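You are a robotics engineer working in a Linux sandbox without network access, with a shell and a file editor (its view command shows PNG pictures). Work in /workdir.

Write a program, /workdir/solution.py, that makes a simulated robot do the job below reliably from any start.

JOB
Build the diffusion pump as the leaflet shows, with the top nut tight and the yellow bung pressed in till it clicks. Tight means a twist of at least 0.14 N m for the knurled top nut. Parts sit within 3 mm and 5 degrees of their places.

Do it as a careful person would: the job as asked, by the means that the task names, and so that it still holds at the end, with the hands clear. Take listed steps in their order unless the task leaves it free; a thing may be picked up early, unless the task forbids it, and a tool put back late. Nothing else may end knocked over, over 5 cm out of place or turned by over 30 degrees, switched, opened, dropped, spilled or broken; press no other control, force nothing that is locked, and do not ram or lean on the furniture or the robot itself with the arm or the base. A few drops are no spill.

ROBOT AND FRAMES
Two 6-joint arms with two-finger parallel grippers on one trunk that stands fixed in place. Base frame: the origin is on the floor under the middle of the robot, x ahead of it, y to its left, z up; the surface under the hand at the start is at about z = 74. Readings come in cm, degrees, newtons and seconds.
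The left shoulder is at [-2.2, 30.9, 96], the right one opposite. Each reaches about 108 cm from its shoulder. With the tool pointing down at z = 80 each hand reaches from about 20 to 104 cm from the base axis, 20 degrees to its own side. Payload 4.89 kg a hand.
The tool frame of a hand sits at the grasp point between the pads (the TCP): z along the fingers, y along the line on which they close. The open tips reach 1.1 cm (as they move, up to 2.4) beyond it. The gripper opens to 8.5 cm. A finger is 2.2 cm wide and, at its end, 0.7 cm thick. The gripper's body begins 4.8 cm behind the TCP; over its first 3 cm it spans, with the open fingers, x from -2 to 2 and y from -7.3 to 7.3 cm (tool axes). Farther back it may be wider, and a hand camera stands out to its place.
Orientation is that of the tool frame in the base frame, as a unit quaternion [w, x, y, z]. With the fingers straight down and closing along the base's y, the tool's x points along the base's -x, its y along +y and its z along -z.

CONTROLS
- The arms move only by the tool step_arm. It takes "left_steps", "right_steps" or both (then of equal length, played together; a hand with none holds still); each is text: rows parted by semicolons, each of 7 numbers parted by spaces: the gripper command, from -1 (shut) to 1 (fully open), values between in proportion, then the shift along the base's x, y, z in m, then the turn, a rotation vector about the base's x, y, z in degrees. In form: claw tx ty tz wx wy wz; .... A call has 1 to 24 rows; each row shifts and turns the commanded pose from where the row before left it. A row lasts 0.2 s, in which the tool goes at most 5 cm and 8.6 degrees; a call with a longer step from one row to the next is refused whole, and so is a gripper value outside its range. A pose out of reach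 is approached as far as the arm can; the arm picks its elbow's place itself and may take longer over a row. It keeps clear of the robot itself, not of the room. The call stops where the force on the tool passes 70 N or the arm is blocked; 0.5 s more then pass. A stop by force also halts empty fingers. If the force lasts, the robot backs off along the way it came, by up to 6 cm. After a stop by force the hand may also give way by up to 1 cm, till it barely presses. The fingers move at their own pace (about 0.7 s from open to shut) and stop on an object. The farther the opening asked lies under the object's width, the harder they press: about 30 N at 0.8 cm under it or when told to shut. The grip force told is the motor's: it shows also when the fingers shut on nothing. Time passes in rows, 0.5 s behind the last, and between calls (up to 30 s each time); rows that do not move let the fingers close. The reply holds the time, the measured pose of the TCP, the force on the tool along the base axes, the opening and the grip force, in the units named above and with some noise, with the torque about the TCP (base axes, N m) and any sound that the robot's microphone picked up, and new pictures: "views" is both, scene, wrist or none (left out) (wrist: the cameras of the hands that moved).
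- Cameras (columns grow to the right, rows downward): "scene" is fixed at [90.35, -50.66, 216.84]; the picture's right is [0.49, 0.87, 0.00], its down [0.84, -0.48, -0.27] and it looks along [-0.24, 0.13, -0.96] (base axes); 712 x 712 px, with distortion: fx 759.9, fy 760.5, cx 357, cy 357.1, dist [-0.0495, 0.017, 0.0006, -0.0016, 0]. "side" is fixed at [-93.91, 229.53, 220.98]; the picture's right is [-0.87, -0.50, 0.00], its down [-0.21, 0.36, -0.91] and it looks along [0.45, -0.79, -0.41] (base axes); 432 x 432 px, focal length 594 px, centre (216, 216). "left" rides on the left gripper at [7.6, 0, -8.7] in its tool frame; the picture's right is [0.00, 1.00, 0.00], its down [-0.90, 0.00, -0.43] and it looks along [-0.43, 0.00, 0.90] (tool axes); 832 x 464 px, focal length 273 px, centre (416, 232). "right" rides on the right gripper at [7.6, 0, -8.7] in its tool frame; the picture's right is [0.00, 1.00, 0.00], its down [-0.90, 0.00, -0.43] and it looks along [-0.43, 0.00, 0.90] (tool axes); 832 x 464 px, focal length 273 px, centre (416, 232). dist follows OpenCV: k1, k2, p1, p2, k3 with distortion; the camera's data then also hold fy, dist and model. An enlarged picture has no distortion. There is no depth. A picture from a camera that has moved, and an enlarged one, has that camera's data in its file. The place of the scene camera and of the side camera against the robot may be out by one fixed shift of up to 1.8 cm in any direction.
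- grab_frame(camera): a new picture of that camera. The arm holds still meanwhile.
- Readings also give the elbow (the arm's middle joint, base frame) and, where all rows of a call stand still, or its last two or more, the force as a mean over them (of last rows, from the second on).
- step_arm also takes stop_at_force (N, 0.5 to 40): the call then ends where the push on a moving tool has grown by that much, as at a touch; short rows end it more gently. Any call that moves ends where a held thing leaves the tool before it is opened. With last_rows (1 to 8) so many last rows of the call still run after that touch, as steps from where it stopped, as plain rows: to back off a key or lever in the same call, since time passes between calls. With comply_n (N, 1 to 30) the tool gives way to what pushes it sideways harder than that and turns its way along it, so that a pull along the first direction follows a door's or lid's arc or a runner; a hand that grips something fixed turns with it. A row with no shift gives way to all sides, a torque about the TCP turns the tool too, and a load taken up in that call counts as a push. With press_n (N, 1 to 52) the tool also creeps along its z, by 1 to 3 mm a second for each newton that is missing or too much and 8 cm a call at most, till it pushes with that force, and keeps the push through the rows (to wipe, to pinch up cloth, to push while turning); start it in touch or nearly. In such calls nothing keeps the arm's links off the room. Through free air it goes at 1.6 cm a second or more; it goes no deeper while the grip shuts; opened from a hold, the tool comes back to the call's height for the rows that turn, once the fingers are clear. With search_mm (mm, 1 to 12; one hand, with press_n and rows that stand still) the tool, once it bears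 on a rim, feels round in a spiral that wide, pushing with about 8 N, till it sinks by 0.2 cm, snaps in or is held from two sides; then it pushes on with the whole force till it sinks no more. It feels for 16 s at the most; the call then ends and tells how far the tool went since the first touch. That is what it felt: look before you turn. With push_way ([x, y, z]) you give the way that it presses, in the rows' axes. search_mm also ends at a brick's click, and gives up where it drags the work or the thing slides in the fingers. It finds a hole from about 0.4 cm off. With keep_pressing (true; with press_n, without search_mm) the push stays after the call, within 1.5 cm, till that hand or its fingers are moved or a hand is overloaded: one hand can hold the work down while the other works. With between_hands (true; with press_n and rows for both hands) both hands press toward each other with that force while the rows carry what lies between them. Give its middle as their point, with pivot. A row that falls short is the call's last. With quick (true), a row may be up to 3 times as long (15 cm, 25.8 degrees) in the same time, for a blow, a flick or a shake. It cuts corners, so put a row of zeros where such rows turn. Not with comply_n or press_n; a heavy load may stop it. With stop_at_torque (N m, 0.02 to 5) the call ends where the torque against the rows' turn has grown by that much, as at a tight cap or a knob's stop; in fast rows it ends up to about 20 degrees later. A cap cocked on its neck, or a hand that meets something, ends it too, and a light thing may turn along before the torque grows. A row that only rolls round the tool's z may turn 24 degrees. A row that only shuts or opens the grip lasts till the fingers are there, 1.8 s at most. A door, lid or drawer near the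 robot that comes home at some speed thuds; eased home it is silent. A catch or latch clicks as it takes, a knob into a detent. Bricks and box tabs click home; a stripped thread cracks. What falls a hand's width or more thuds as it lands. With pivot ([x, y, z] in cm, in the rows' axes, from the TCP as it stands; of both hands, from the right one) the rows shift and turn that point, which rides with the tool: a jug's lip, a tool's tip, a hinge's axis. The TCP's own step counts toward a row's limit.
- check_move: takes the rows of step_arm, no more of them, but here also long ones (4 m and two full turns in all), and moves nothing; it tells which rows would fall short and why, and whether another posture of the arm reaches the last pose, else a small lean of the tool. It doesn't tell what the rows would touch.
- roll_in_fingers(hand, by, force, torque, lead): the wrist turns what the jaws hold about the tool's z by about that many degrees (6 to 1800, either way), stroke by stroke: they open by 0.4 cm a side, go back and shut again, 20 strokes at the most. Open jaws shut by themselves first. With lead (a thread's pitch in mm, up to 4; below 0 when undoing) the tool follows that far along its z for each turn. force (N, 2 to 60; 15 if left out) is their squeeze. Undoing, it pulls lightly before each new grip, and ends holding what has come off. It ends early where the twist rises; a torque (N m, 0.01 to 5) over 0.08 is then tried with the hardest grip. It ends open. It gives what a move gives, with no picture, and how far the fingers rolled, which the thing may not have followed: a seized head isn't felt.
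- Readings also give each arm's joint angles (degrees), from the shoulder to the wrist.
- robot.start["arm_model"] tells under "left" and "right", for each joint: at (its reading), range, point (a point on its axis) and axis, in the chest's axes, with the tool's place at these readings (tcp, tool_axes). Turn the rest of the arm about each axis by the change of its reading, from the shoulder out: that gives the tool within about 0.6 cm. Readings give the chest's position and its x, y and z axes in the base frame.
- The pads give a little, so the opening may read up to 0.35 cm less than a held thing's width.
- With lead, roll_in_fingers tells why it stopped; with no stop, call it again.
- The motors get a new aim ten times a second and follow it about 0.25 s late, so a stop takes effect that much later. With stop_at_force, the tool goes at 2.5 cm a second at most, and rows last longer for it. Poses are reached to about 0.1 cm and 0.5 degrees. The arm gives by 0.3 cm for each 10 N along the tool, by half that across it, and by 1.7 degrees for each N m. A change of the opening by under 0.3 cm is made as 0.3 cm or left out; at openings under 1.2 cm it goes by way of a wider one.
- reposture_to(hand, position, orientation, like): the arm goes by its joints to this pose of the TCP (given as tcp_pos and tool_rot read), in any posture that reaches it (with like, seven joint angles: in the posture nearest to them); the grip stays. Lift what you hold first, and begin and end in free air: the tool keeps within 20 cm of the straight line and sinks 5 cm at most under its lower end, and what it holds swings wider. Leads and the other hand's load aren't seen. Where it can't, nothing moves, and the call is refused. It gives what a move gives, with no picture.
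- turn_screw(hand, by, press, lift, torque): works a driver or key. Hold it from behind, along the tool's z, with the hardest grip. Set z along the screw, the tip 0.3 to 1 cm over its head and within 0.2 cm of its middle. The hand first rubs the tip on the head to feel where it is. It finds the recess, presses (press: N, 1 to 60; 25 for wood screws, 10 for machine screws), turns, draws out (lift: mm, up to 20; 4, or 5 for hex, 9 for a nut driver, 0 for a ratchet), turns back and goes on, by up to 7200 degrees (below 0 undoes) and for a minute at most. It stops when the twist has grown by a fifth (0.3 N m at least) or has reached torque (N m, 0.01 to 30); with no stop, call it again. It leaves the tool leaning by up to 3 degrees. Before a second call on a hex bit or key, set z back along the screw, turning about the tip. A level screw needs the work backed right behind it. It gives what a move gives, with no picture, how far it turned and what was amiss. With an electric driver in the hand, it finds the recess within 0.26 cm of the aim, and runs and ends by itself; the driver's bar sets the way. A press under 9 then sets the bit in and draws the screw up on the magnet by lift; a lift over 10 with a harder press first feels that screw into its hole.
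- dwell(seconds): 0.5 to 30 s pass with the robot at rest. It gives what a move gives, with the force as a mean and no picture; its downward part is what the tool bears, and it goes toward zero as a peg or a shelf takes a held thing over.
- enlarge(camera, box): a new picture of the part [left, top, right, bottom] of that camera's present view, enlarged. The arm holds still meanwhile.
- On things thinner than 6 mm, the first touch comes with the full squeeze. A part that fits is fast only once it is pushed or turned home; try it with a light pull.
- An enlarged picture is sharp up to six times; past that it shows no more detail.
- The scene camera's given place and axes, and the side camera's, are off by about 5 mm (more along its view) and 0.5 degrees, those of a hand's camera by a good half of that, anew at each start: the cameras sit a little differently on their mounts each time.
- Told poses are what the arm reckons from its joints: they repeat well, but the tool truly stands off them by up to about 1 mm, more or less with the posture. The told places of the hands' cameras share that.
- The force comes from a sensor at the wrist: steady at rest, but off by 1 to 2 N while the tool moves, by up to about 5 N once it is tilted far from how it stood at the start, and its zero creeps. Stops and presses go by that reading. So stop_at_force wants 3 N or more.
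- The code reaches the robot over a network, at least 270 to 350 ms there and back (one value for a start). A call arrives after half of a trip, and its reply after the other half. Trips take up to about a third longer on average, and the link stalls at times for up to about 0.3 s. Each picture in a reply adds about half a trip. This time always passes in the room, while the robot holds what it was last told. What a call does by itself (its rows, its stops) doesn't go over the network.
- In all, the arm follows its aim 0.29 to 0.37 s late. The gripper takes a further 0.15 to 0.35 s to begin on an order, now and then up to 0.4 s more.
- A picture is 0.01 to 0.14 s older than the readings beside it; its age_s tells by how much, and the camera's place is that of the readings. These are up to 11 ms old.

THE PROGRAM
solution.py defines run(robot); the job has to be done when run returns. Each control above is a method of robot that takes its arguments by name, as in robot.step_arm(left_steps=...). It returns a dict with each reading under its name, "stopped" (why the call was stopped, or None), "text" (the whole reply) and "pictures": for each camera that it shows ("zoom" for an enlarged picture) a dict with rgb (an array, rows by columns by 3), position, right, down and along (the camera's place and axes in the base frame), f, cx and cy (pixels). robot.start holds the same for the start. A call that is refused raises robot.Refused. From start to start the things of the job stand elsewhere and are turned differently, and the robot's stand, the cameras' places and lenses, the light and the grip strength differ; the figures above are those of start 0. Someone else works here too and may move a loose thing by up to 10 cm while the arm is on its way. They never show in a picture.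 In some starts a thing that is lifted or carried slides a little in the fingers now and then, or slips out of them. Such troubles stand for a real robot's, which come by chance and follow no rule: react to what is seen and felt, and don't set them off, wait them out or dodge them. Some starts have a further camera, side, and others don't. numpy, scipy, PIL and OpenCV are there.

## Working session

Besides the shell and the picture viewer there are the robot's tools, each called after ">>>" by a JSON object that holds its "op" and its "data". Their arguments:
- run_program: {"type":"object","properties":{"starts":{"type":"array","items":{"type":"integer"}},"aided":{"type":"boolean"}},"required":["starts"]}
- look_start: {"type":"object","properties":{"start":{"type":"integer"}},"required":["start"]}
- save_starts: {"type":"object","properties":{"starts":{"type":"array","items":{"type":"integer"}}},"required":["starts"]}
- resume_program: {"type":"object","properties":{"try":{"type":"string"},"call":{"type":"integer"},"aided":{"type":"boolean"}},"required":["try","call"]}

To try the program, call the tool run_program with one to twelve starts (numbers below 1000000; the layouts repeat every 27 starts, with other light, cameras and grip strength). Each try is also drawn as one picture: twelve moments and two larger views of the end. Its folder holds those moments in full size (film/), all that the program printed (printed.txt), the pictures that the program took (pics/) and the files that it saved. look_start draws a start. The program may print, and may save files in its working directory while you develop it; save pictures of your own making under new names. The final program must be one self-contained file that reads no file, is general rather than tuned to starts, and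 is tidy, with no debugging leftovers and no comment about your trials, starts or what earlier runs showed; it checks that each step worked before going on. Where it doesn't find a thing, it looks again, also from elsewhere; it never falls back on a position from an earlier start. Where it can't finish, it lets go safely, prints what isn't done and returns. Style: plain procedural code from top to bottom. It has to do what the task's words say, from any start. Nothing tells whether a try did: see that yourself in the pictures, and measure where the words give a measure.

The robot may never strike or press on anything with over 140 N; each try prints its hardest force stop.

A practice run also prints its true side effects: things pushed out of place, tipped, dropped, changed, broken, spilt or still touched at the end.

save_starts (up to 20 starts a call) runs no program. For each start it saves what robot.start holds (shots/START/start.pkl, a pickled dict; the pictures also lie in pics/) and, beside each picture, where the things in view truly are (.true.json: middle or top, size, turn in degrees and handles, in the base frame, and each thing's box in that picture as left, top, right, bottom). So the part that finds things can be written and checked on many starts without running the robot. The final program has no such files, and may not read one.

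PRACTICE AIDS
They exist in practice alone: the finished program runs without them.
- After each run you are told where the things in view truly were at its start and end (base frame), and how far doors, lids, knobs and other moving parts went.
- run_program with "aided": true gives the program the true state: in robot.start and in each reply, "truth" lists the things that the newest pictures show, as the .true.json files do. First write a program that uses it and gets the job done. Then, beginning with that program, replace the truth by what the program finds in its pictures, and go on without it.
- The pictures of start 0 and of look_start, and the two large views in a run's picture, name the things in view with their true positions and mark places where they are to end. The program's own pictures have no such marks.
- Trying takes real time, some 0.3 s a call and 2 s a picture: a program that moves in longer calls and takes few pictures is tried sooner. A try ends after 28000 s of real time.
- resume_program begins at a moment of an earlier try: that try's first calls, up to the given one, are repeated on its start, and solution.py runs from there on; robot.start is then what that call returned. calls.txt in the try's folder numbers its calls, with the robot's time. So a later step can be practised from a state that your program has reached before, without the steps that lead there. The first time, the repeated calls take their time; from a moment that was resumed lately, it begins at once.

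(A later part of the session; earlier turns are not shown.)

>>> {"op": "run_program", "data": {"starts": [7000,7001,7002,7003,7004,7005,7006,7007,7008,7009,7010,7011]}}

```text
start 7000: the program ran to its end; ended at 779 s after 315 calls; force stops 0; side effects: none; picture: runs/033_start7000/film.png
truly, at the start (base frame, cm): splash plate middle [63.3, -13.5, 74.4], turned 99.0 degrees; large chimney middle [87.2, -31.3, 75.2], turned 74.0 degrees; large jet skirt middle [100.3, -62.7, 74.7], turned -104.0 degrees; medium chimney middle [79.8, -17.5, 75.1], turned -80.0 degrees; medium jet skirt middle [59.8, -60.1, 74.7], turned -76.0 degrees; small chimney middle [75.3, 0.2, 75.0], turned 5.0 degrees; small jet skirt middle [84.8, -51.7, 74.7], turned 48.0 degrees; copper cold cap middle [73.1, -48.8, 74.8], turned 132.0 degrees; pump barrel middle [63.1, 5.0, 80.2], turned -105.0 degrees; knurled top nut middle [78.8, -54.2, 74.6], turned 53.0 degrees; inlet bung middle [71.4, -18.7, 75.2], turned -151.0 degrees; lab bottle middle [16.7, -64.5, 86.6], turned -171.0 degrees; lab beaker middle [4.8, -64.5, 84.5], turned -178.0 degrees
truly, at the end (base frame, cm): splash plate middle [76.6, -31.0, 77.8], turned 104.0 degrees; large chimney middle [76.6, -31.0, 79.5], turned 113.0 degrees; large jet skirt middle [76.7, -31.0, 80.5], turned -165.0 degrees; medium chimney middle [76.6, -31.0, 82.4], turned -79.0 degrees; medium jet skirt middle [76.7, -31.0, 83.3], turned -135.0 degrees; small chimney middle [76.7, -31.0, 85.1], turned -2.0 degrees; small jet skirt middle [76.6, -31.0, 85.9], turned 47.0 degrees; copper cold cap middle [76.6, -31.0, 87.5], turned 132.0 degrees; pump barrel middle [76.6, -31.0, 83.6], turned -105.0 degrees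; knurled top nut middle [76.6, -31.0, 87.3], turned 9.0 degrees; inlet bung middle [76.6, -31.0, 90.3], turned -149.0 degrees
splash plate: in place
large chimney: in place
large skirt: in place
medium chimney: in place
medium skirt: in place
small chimney: in place
small skirt: in place
top nut: in place
cold cap: in place
barrel: in place
bung: in place

start 7001: the program ran to its end; ended at 1090 s after 426 calls; force stops 0; side effects: none; picture: runs/033_start7001/film.png
truly, at the start (base frame, cm): splash plate middle [89.0, 6.2, 74.4], turned -78.0 degrees; large chimney middle [67.1, 1.1, 75.2], turned -54.0 degrees; large jet skirt middle [75.5, -42.9, 74.7], turned -13.0 degrees; medium chimney middle [80.5, -5.2, 75.1], turned -98.0 degrees; medium jet skirt middle [74.9, -70.8, 74.7], turned -25.0 degrees; small chimney middle [93.7, -19.0, 75.0], turned 47.0 degrees; small jet skirt middle [75.5, -17.9, 74.7], turned 111.0 degrees; copper cold cap middle [89.3, -52.0, 74.8], turned 77.0 degrees; pump barrel middle [82.8, -16.8, 80.2], turned -179.0 degrees; knurled top nut middle [104.2, -56.4, 74.6], turned 32.0 degrees; inlet bung middle [93.9, -69.2, 75.2], turned -81.0 degrees; cap middle [26.7, -64.5, 92.7], turned -171.0 degrees; lab bottle middle [26.7, -64.5, 86.6], turned -171.0 degrees; lab beaker middle [14.8, -64.5, 84.5], turned -178.0 degrees
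truly, at the end (base frame, cm): splash plate middle [86.6, -31.0, 77.8], turned -130.0 degrees; large chimney middle [86.6, -30.9, 79.5], turned -55.0 degrees; large jet skirt middle [86.6, -31.0, 80.5], turned -19.0 degrees; medium chimney middle [86.6, -30.9, 82.4], turned -105.0 degrees; small jet skirt middle [86.6, -31.0, 85.9], turned -173.0 degrees; copper cold cap middle [86.6, -31.0, 87.5], turned 144.0 degrees; pump barrel middle [86.6, -31.0, 83.6], turned -179.0 degrees; inlet bung middle [86.6, -31.0, 90.3], turned -79.0 degrees; cap middle [26.7, -64.5, 92.7], turned -171.0 degrees; lab bottle middle [26.7, -64.5, 86.6], turned -171.0 degrees
splash plate: in place
large chimney: in place
large skirt: in place
medium chimney: in place
medium skirt: no hand can get at it
medium skirt: in place
small chimney: in place
small skirt: in place
top nut: in place
cold cap: in place
barrel: in place
bung: in place

start 7002: the program ran to its end; ended at 735 s after 277 calls; force stops 0; side effects: none; picture: runs/033_start7002/film.png
truly, at the start (base frame, cm): splash plate middle [76.8, -30.4, 74.4], turned -2.0 degrees; large chimney middle [49.5, 2.8, 75.2], turned -8.0 degrees; large jet skirt middle [68.2, -68.3, 74.7], turned -118.0 degrees; medium chimney middle [73.0, 7.0, 75.1], turned -17.0 degrees; medium jet skirt middle [64.9, -44.0, 74.7], turned -15.0 degrees; small chimney middle [77.1, -5.2, 75.0], turned 68.0 degrees; small jet skirt middle [75.8, -37.3, 74.7], turned 166.0 degrees; copper cold cap middle [59.9, -60.3, 74.8], turned -24.0 degrees; pump barrel middle [58.7, -17.0, 80.2], turned 58.0 degrees; knurled top nut middle [75.1, -46.3, 74.6], turned -177.0 degrees; inlet bung middle [50.7, -46.1, 75.2],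 turned 48.0 degrees; cap middle [6.7, -64.5, 92.7], turned -171.0 degrees; lab bottle middle [6.7, -64.5, 86.6], turned -171.0 degrees
truly, at the end (base frame, cm): splash plate middle [66.7, -31.0, 77.8], turned -34.0 degrees; large chimney middle [66.7, -31.0, 79.5], turned -2.0 degrees; large jet skirt middle [66.6, -31.0, 80.5], turned -117.0 degrees; medium chimney middle [66.6, -31.0, 82.4], turned -17.0 degrees; medium jet skirt middle [66.6, -31.0, 83.3], turned -60.0 degrees; small chimney middle [66.7, -31.0, 85.1], turned 71.0 degrees; copper cold cap middle [66.7, -30.9, 87.5], turned -24.0 degrees; pump barrel middle [66.7, -30.9, 83.6], turned 58.0 degrees; knurled top nut middle [66.6, -31.0, 87.3], turned 151.0 degrees; inlet bung middle [66.7, -30.9, 90.3], turned 49.0 degrees
splash plate: in place
large chimney: in place
large skirt: in place
medium chimney: in place
medium skirt: in place
small chimney: in place
small skirt: in place
top nut: in place
cold cap: in place
barrel: in place
bung: in place

start 7003: the program ran to its end; ended at 1041 s after 416 calls; force stops 0; side effects: none; picture: runs/033_start7003/film.png
truly, at the start (base frame, cm): splash plate middle [60.0, -9.6, 74.4], turned 77.0 degrees; large chimney middle [85.0, -1.4, 75.2], turned -34.0 degrees; large jet skirt middle [79.5, -73.2, 74.7], turned 120.0 degrees; medium chimney middle [84.9, -12.4, 75.1], turned -157.0 degrees; medium jet skirt middle [61.1, -31.6, 74.7], turned -146.0 degrees; small chimney middle [65.3, -23.6, 75.0], turned 96.0 degrees; small jet skirt middle [71.4, -15.9, 74.7], turned 78.0 degrees; copper cold cap middle [65.0, -46.6, 74.8], turned -155.0 degrees; pump barrel middle [96.3, 1.6, 80.2], turned -132.0 degrees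; knurled top nut middle [75.1, -64.8, 74.6], turned 76.0 degrees; inlet bung middle [97.3, -63.2, 75.2], turned 7.0 degrees
truly, at the end (base frame, cm): splash plate middle [76.6, -31.0, 77.8], turned 70.0 degrees; large chimney middle [76.6, -31.0, 79.5], turned -40.0 degrees; large jet skirt middle [76.6, -30.9, 80.5], turned 137.0 degrees; medium chimney middle [76.6, -31.0, 82.4], turned 159.0 degrees; medium jet skirt middle [76.7, -31.0, 83.3], turned -146.0 degrees; small chimney middle [76.6, -30.9, 85.1], turned 96.0 degrees; small jet skirt middle [76.6, -30.9, 85.9], turned 77.0 degrees; copper cold cap middle [76.7, -30.9, 87.5], turned -155.0 degrees; pump barrel middle [76.6, -30.9, 83.6], turned -135.0 degrees; knurled top nut middle [76.6, -31.0, 87.3], turned 35.0 degrees; inlet bung middle [76.6, -30.9, 90.3], turned 79.0 degrees
splash plate: in place
large chimney: in place
large skirt: in place
medium chimney: the medium chimney slipped out of the fingers
medium chimney: in place
medium skirt: in place
small chimney: in place
small skirt: in place
top nut: in place
cold cap: in place
barrel: the barrel slipped out of the fingers
barrel: in place
bung: the fingers shut to 0.0 cm, which is not its width
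bung: in place

start 7004: the program ran to its end; ended at 848 s after 323 calls; force stops 0; side effects: none; picture: runs/033_start7004/film.png
truly, at the start (base frame, cm): splash plate middle [59.3, -10.6, 74.4], turned 150.0 degrees; large chimney middle [69.5, -10.4, 75.2], turned -140.0 degrees; large jet skirt middle [76.6, -56.8, 74.7], turned 133.0 degrees; medium chimney middle [66.9, -18.2, 75.1], turned 171.0 degrees; medium jet skirt middle [53.9, -56.9, 74.7], turned 176.0 degrees; small chimney middle [55.3, -20.0, 75.0], turned 13.0 degrees; small jet skirt middle [72.2, -16.8, 74.7], turned -45.0 degrees; copper cold cap middle [53.5, -29.6, 74.8], turned 129.0 degrees; pump barrel middle [87.0, -1.7, 80.2], turned -75.0 degrees; knurled top nut middle [67.3, -66.0, 74.6], turned 19.0 degrees; inlet bung middle [67.5, -58.7, 75.2], turned 14.0 degrees
truly, at the end (base frame, cm): splash plate middle [66.7, -31.0, 77.8], turned 149.0 degrees; large chimney middle [66.6, -31.0, 79.5], turned -148.0 degrees; large jet skirt middle [66.6, -31.0, 80.5], turned 136.0 degrees; medium chimney middle [66.6, -31.0, 82.4], turned 171.0 degrees; medium jet skirt middle [66.6, -31.0, 83.3], turned 175.0 degrees; small chimney middle [66.6, -31.0, 85.1], turned 13.0 degrees; small jet skirt middle [66.6, -31.0, 85.9], turned -46.0 degrees; copper cold cap middle [66.6, -31.0, 87.5], turned 129.0 degrees; pump barrel middle [66.6, -30.9, 83.6], turned -59.0 degrees; knurled top nut middle [66.6, -31.0, 87.3], turned -64.0 degrees; inlet bung middle [66.6, -30.9, 90.3], turned 15.0 degrees
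splash plate: in place
large chimney: the fingers shut to 0.0 cm, which is not its width
large chimney: in place
large skirt: in place
medium chimney: in place
medium skirt: in place
small chimney: in place
small skirt: in place
top nut: in place
cold cap: in place
barrel: the barrel slipped out of the fingers
barrel: in place
bung: in place

start 7005: the program ran to its end; ended at 992 s after 372 calls; force stops 0; side effects: none; picture: runs/033_start7005/film.png
truly, at the start (base frame, cm): splash plate middle [66.1, -14.6, 74.4], turned -77.0 degrees; large chimney middle [60.5, -24.0, 75.2], turned 28.0 degrees; large jet skirt middle [71.8, -45.8, 74.7], turned 169.0 degrees; medium chimney middle [56.0, -17.0, 75.1], turned 66.0 degrees; medium jet skirt middle [51.7, -42.9, 74.7], turned 0.0 degrees; small chimney middle [66.2, -41.7, 75.0], turned 128.0 degrees; small jet skirt middle [56.8, -31.1, 74.7], turned -94.0 degrees; copper cold cap middle [91.9, -66.3, 74.8], turned 13.0 degrees; pump barrel middle [76.9, 7.9, 80.2], turned 179.0 degrees; knurled top nut middle [56.5, -58.8, 74.6], turned -129.0 degrees; inlet bung middle [87.9, -53.0, 75.2], turned 83.0 degrees; cap middle [11.7, -64.5, 92.7], turned -171.0 degrees; lab bottle middle [11.7, -64.5, 86.6], turned -171.0 degrees
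truly, at the end (base frame, cm): splash plate middle [71.6, -31.0, 77.8], turned -69.0 degrees; large chimney middle [71.7, -31.0, 79.5], turned 35.0 degrees; large jet skirt middle [71.6, -30.9, 80.5], turned -133.0 degrees; medium chimney middle [71.6, -30.9, 82.4], turned 69.0 degrees; medium jet skirt middle [71.6, -30.9, 83.3], turned 0.0 degrees; small chimney middle [71.6, -31.0, 85.1], turned 128.0 degrees; small jet skirt middle [71.6, -31.0, 85.9], turned 150.0 degrees; copper cold cap middle [71.7, -30.9, 87.5], turned 13.0 degrees; pump barrel middle [71.6, -30.9, 83.6], turned 178.0 degrees; knurled top nut middle [71.6, -31.0, 87.3], turned -20.0 degrees; inlet bung middle [71.6, -30.9, 90.3], turned 83.0 degrees
splash plate: in place
large chimney: in place
large skirt: in place
medium chimney: in place
medium skirt: in place
small chimney: in place
small skirt: the small skirt slipped out of the fingers
small skirt: the small skirt slipped out of the fingers
small skirt: in place
top nut: in place
cold cap: in place
barrel: the arm was stopped: stopped in row 6 (right hand): the held thing left the tool; the commanded pose is now the measured one
barrel: the barrel slipped out of the fingers
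barrel: in place
bung: in place

start 7006: the program ran to its end; ended at 836 s after 328 calls; force stops 0; side effects: none; picture: runs/033_start7006/film.png
truly, at the start (base frame, cm): splash plate middle [75.3, -19.7, 74.4], turned -171.0 degrees; large chimney middle [83.2, -36.8, 75.2], turned 28.0 degrees; large jet skirt middle [52.2, -35.6, 74.7], turned 31.0 degrees; medium chimney middle [91.5, -3.0, 75.1], turned 124.0 degrees; medium jet skirt middle [59.5, -26.6, 74.7], turned -5.0 degrees; small chimney middle [77.2, -27.4, 75.0], turned 0.0 degrees; small jet skirt middle [72.6, -47.6, 74.7], turned -4.0 degrees; copper cold cap middle [68.6, -74.9, 74.8], turned -136.0 degrees; pump barrel middle [57.6, -18.1, 80.2], turned -121.0 degrees; knurled top nut middle [76.4, -55.6, 74.6], turned -124.0 degrees; inlet bung middle [51.5, -57.5, 75.2], turned -119.0 degrees; cap middle [11.7, -69.5, 92.7], turned -171.0 degrees; lab bottle middle [11.7, -69.5, 86.6], turned -171.0 degrees
truly, at the end (base frame, cm): splash plate middle [71.6, -36.0, 77.8], turned -165.0 degrees; large chimney middle [71.7, -36.0, 79.5], turned 34.0 degrees; large jet skirt middle [71.7, -36.0, 80.5], turned 31.0 degrees; medium chimney middle [71.6, -36.0, 82.4], turned 144.0 degrees; medium jet skirt middle [71.6, -35.9, 83.3], turned 25.0 degrees; small chimney middle [71.6, -35.9, 85.1], turned -82.0 degrees; small jet skirt middle [71.6, -35.9, 85.9], turned 63.0 degrees; copper cold cap middle [71.7, -36.0, 87.5], turned -114.0 degrees; pump barrel middle [71.6, -36.0, 83.6], turned -121.0 degrees; knurled top nut middle [71.6, -36.0, 87.3], turned -155.0 degrees; inlet bung middle [71.6, -36.0, 90.3], turned -119.0 degrees
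splash plate: in place
large chimney: the fingers shut to 0.0 cm, which is not its width
large chimney: in place
large skirt: in place
medium chimney: in place
medium skirt: in place
small chimney: in place
small skirt: in place
top nut: in place
cold cap: in place
barrel: in place
bung: in place

start 7007: the program ran to its end; ended at 763 s after 299 calls; force stops 0; side effects: none; picture: runs/033_start7007/film.png
truly, at the start (base frame, cm): splash plate middle [59.2, -25.6, 74.4], turned 136.0 degrees; large chimney middle [63.6, -6.0, 75.2], turned 40.0 degrees; large jet skirt middle [74.3, -28.2, 74.7], turned 42.0 degrees; medium chimney middle [61.7, -39.8, 75.1], turned -88.0 degrees; medium jet skirt middle [52.2, -64.5, 74.7], turned -161.0 degrees; small chimney middle [75.3, -17.9, 75.0], turned -15.0 degrees; small jet skirt middle [50.9, -38.5, 74.7], turned -171.0 degrees; copper cold cap middle [64.4, -53.8, 74.8], turned 142.0 degrees; pump barrel middle [64.6, -15.4, 80.2], turned -5.0 degrees; knurled top nut middle [75.1, -73.8, 74.6], turned 15.0 degrees; inlet bung middle [72.6, -46.0, 75.2], turned 46.0 degrees; cap middle [6.7, -64.5, 92.7], turned -171.0 degrees
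truly, at the end (base frame, cm): splash plate middle [66.6, -31.0, 77.8], turned 140.0 degrees; large chimney middle [66.6, -30.9, 79.5], turned 74.0 degrees; large jet skirt middle [66.6, -30.9, 80.5], turned 46.0 degrees; medium jet skirt middle [66.6, -30.9, 83.3], turned -4.0 degrees; small chimney middle [66.6, -30.9, 85.1], turned -44.0 degrees; small jet skirt middle [66.6, -31.0, 85.9], turned -171.0 degrees; copper cold cap middle [66.6, -31.0, 87.5], turned 141.0 degrees; pump barrel middle [66.6, -31.0, 83.6], turned -5.0 degrees; inlet bung middle [66.6, -31.0, 90.3], turned 46.0 degrees
splash plate: in place
large chimney: in place
large skirt: in place
medium chimney: in place
medium skirt: in place
small chimney: in place
small skirt: in place
top nut: in place
cold cap: in place
barrel: in place
bung: in place

start 7008: the program ran to its end; ended at 753 s after 285 calls; force stops 0; side effects: none; picture: runs/033_start7008/film.png
truly, at the start (base frame, cm): splash plate middle [71.7, 0.2, 74.4], turned 167.0 degrees; large chimney middle [75.1, 8.9, 75.2], turned -28.0 degrees; large jet skirt middle [70.8, -62.1, 74.7], turned -151.0 degrees; medium chimney middle [48.5, -34.1, 75.1], turned -171.0 degrees; medium jet skirt middle [82.1, -61.2, 74.7], turned 119.0 degrees; small chimney middle [73.1, -40.3, 75.0], turned -170.0 degrees; small jet skirt middle [54.4, -65.4, 74.7], turned -90.0 degrees; copper cold cap middle [61.3, -50.7, 74.8], turned 55.0 degrees; pump barrel middle [50.0, -17.5, 80.2], turned 160.0 degrees; knurled top nut middle [54.9, -42.1, 74.6], turned 73.0 degrees; inlet bung middle [53.4, -28.0, 75.2], turned 95.0 degrees; cap middle [6.7, -64.5, 92.7], turned -171.0 degrees; lab bottle middle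 [6.7, -64.5, 86.6], turned -171.0 degrees
truly, at the end (base frame, cm): splash plate middle [66.6, -31.0, 77.8], turned 160.0 degrees; large chimney middle [66.6, -31.0, 79.5], turned -34.0 degrees; large jet skirt middle [66.6, -30.9, 80.5], turned -152.0 degrees; medium chimney middle [66.6, -31.0, 82.4], turned -172.0 degrees; medium jet skirt middle [66.6, -31.0, 83.3], turned 119.0 degrees; small chimney middle [66.6, -31.0, 85.1], turned -143.0 degrees; small jet skirt middle [66.6, -30.9, 85.9], turned -68.0 degrees; copper cold cap middle [66.7, -31.0, 87.5], turned 55.0 degrees; pump barrel middle [66.6, -30.9, 83.6], turned 160.0 degrees; knurled top nut middle [66.6, -31.0, 87.3], turned 31.0 degrees; inlet bung middle [66.6, -30.9, 90.3], turned 95.0 degrees
splash plate: in place
large chimney: in place
large skirt: in place
medium chimney: in place
medium skirt: in place
small chimney: in place
small skirt: in place
top nut: in place
cold cap: in place
barrel: in place
bung: in place

start 7009: the program ran to its end; ended at 949 s after 394 calls; force stops 0; side effects: none; picture: runs/033_start7009/film.png
truly, at the start (base frame, cm): splash plate middle [91.8, -2.3, 74.4], turned -15.0 degrees; large chimney middle [70.1, -5.4, 75.2], turned 137.0 degrees; large jet skirt middle [73.0, -22.9, 74.7], turned 69.0 degrees; medium chimney middle [79.9, -20.1, 75.1], turned 34.0 degrees; medium jet skirt middle [78.4, -51.3, 74.7], turned -91.0 degrees; small chimney middle [101.0, 0.6, 75.0], turned 130.0 degrees; small jet skirt middle [84.3, -44.8, 74.7], turned -112.0 degrees; copper cold cap middle [88.2, -55.6, 74.8], turned 44.0 degrees; pump barrel middle [91.3, -11.8, 80.2], turned 67.0 degrees; knurled top nut middle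 [81.7, -57.8, 74.6], turned 32.0 degrees; inlet bung middle [66.9, -33.6, 75.2], turned -158.0 degrees; cap middle [26.7, -64.5, 92.7], turned -171.0 degrees; lab bottle middle [26.7, -64.5, 86.6], turned -171.0 degrees
truly, at the end (base frame, cm): splash plate middle [86.6, -31.0, 77.8], turned -13.0 degrees; large chimney middle [86.6, -30.9, 79.5], turned 145.0 degrees; large jet skirt middle [86.6, -31.0, 80.5], turned 72.0 degrees; medium chimney middle [86.6, -31.0, 82.4], turned 34.0 degrees; medium jet skirt middle [86.6, -30.9, 83.3], turned -83.0 degrees; small chimney middle [86.6, -30.9, 85.1], turned 145.0 degrees; small jet skirt middle [86.6, -30.9, 85.9], turned -149.0 degrees; copper cold cap middle [86.7, -31.0, 87.5], turned 127.0 degrees; pump barrel middle [86.6, -30.9, 83.6], turned 52.0 degrees; knurled top nut middle [86.6, -31.0, 87.3], turned 91.0 degrees; inlet bung middle [86.6, -30.9, 90.3], turned -158.0 degrees; cap middle [26.7, -64.5, 92.7], turned -171.0 degrees; lab bottle middle [26.7, -64.5, 86.6], turned -171.0 degrees
splash plate: in place
large chimney: in place
large skirt: in place
medium chimney: in place
medium skirt: in place
small chimney: in place
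small skirt: in place
top nut: in place
cold cap: in place
barrel: in place
bung: in place

start 7010: the program ran to its end; ended at 779 s after 296 calls; force stops 0; side effects: none; picture: runs/033_start7010/film.png
truly, at the start (base frame, cm): splash plate middle [50.7, -27.8, 74.4], turned -36.0 degrees; large chimney middle [57.9, -38.1, 75.2], turned 117.0 degrees; large jet skirt middle [83.0, -74.0, 74.7], turned -139.0 degrees; medium chimney middle [86.4, -15.8, 75.1], turned 110.0 degrees; medium jet skirt middle [68.4, -62.6, 74.7], turned 89.0 degrees; small chimney middle [83.7, -36.1, 75.0], turned 148.0 degrees; small jet skirt middle [76.5, -61.8, 74.7], turned 84.0 degrees; copper cold cap middle [75.7, -55.8, 74.8], turned 174.0 degrees; pump barrel middle [80.4, 1.8, 80.2], turned -71.0 degrees; knurled top nut middle [65.8, -37.8, 74.6], turned -110.0 degrees; inlet bung middle [73.5, -73.0, 75.2], turned 5.0 degrees; cap middle [16.7, -74.5, 92.7], turned -171.0 degrees; lab bottle middle [16.7, -74.5, 86.6], turned -171.0 degrees
truly, at the end (base frame, cm): splash plate middle [76.6, -41.0, 77.8], turned -38.0 degrees; large chimney middle [76.6, -41.0, 79.5], turned 113.0 degrees; large jet skirt middle [76.7, -41.0, 80.5], turned -136.0 degrees; medium chimney middle [76.6, -41.0, 82.4], turned 109.0 degrees; medium jet skirt middle [76.6, -41.0, 83.3], turned 89.0 degrees; small jet skirt middle [76.6, -41.0, 85.9], turned 121.0 degrees; copper cold cap middle [76.6, -40.9, 87.5], turned 128.0 degrees; pump barrel middle [76.6, -40.9, 83.6], turned -71.0 degrees; knurled top nut middle [76.6, -41.0, 87.3], turned -144.0 degrees; inlet bung middle [76.6, -40.9, 90.3], turned 6.0 degrees
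splash plate: in place
large chimney: in place
large skirt: the fingers shut to 0.0 cm, which is not its width
large skirt: in place
medium chimney: in place
medium skirt: in place
small chimney: in place
small skirt: in place
top nut: in place
cold cap: in place
barrel: in place
bung: in place

start 7011: the program ran to its end; ended at 708 s after 277 calls; force stops 0; side effects: none; picture: runs/033_start7011/film.png
truly, at the start (base frame, cm): splash plate middle [75.2, -7.9, 74.4], turned -96.0 degrees; large chimney middle [55.0, -29.7, 75.2], turned -68.0 degrees; large jet skirt middle [81.1, -38.8, 74.7], turned 14.0 degrees; medium chimney middle [62.2, -38.3, 75.1], turned 34.0 degrees; medium jet skirt middle [77.6, -64.7, 74.7], turned -51.0 degrees; small chimney middle [66.3, -30.6, 75.0], turned 54.0 degrees; small jet skirt middle [79.6, -55.4, 74.7], turned -33.0 degrees; copper cold cap middle [85.1, -63.3, 74.8], turned -97.0 degrees; pump barrel middle [77.3, -18.1, 80.2], turned 154.0 degrees; knurled top nut middle [69.0, -52.9, 74.6], turned -106.0 degrees; inlet bung middle [58.8, -46.8, 75.2], turned -140.0 degrees; cap middle [11.7, -74.5, 92.7], turned -171.0 degrees
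truly, at the end (base frame, cm): splash plate middle [71.6, -40.9, 77.8], turned -79.0 degrees; large chimney middle [71.6, -40.9, 79.5], turned -74.0 degrees; large jet skirt middle [71.6, -41.0, 80.5], turned 29.0 degrees; medium chimney middle [71.6, -41.0, 82.4], turned 35.0 degrees; medium jet skirt middle [71.7, -41.0, 83.3], turned -50.0 degrees; small chimney middle [71.6, -41.0, 85.1], turned 83.0 degrees; small jet skirt middle [71.6, -41.0, 85.9], turned -34.0 degrees; copper cold cap middle [71.6, -41.0, 87.5], turned -96.0 degrees; pump barrel middle [71.7, -41.0, 83.6], turned 154.0 degrees; knurled top nut middle [71.6, -41.0, 87.3], turned 177.0 degrees; inlet bung middle [71.7, -41.0, 90.3], turned -139.0 degrees
splash plate: in place
large chimney: in place
large skirt: in place
medium chimney: in place
medium skirt: in place
small chimney: in place
small skirt: in place
top nut: in place
cold cap: in place
barrel: in place
bung: in place
```

```bash
cd /workdir && md5sum solution.py && wc -l solution.py && cat endsheet.py && ls
```

```text
2710baaf81903d109b88bce62f35b1fa  solution.py
1798 solution.py
import sys,glob,os,json,cv2,numpy as np
run=sys.argv[1];starts=sys.argv[2:]
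rows=[]
for s in starts:
    d=f'runs/{run}_start{s}'
    calls=[l.split() for l in open(d+'/calls.txt') if l.strip()]
    pics=[p for p in sorted(glob.glob(d+'/pics/*.png'),key=lambda p:int(os.path.basename(p).split('_')[0])) if not os.path.basename(p).startswith('000')]
    pc=[i for i,c in enumerate(calls) if c[-1] in('grab_frame','enlarge')]
    last=max(i for i,c in enumerate(calls) if c[-1]=='roll_in_fingers')
    assert len(pc)==len(pics),(len(pc),len(pics))
    k=next(j for j,i in enumerate(pc) if i>last)
    ims=[]
    for p in (pics[k],pics[-1]):
        im=cv2.imread(p);h,w=im.shape[:2]
        im=cv2.resize(im[:,w//2-h//2:w//2+h//2],(250,250),interpolation=cv2.INTER_AREA);cv2.putText(im,s,(4,18),0,.6,(0,255,255),2);ims.append(im)
    rows.append(np.hstack(ims))
while len(rows)%3: rows.append(rows[0]*0)
cv2.imwrite(f'end_{run}.png',np.vstack([np.hstack(rows[i:i+3]) for i in range(0,len(rows),3)]))
__pycache__
a.png
allpics.py
b.png
cal0.npy
chk.py
colours.pkl
dev.py
end_023.png
endsheet.py
ev.py
fin.py
final_v1.py
final_v2.py
harness
lib0.py
log.txt
m1.py
m2.py
m3.py
m4.py
meas.py
meas_in.py
mk.sh
mkresume.py
mont.py
mounts.pkl
pairs.png
pairs.py
pics
rect.py
runs
shots
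shots.py
solution.py
src
src_v2
src_v3
src_v4
src_v5
src_v6
start0
sub.py
t.py
t1.py
t10.py
t11.py
t12.py
t13.py
t14.py
t15.py
t16.py
t17.py
t18.py
t19.py
t2.py
t20.py
t21.py
t22.py
t23.py
t24.py
t25.py
t26.py
t27.py
t28.py
t29.py
t3.py
t30.py
t31.py
t32.py
t33.pkl
t33.py
t34.py
t4.py
t5.py
t6.py
t7.py
t8.py
t9.py
v
```

```bash
cd /workdir && python3 endsheet.py 033 7000 7001 7002 7003 7004 7005 7006 7007 7008 7009 7010 7011 && ls runs | tail -14 && ls runs/033_start7001
```

```text
032_start85553
032_start96661
033_start7000
033_start7001
033_start7002
033_start7003
033_start7004
033_start7005
033_start7006
033_start7007
033_start7008
033_start7009
033_start7010
033_start7011
calls.txt
film
film.png
pics
printed.txt
solution.py
```

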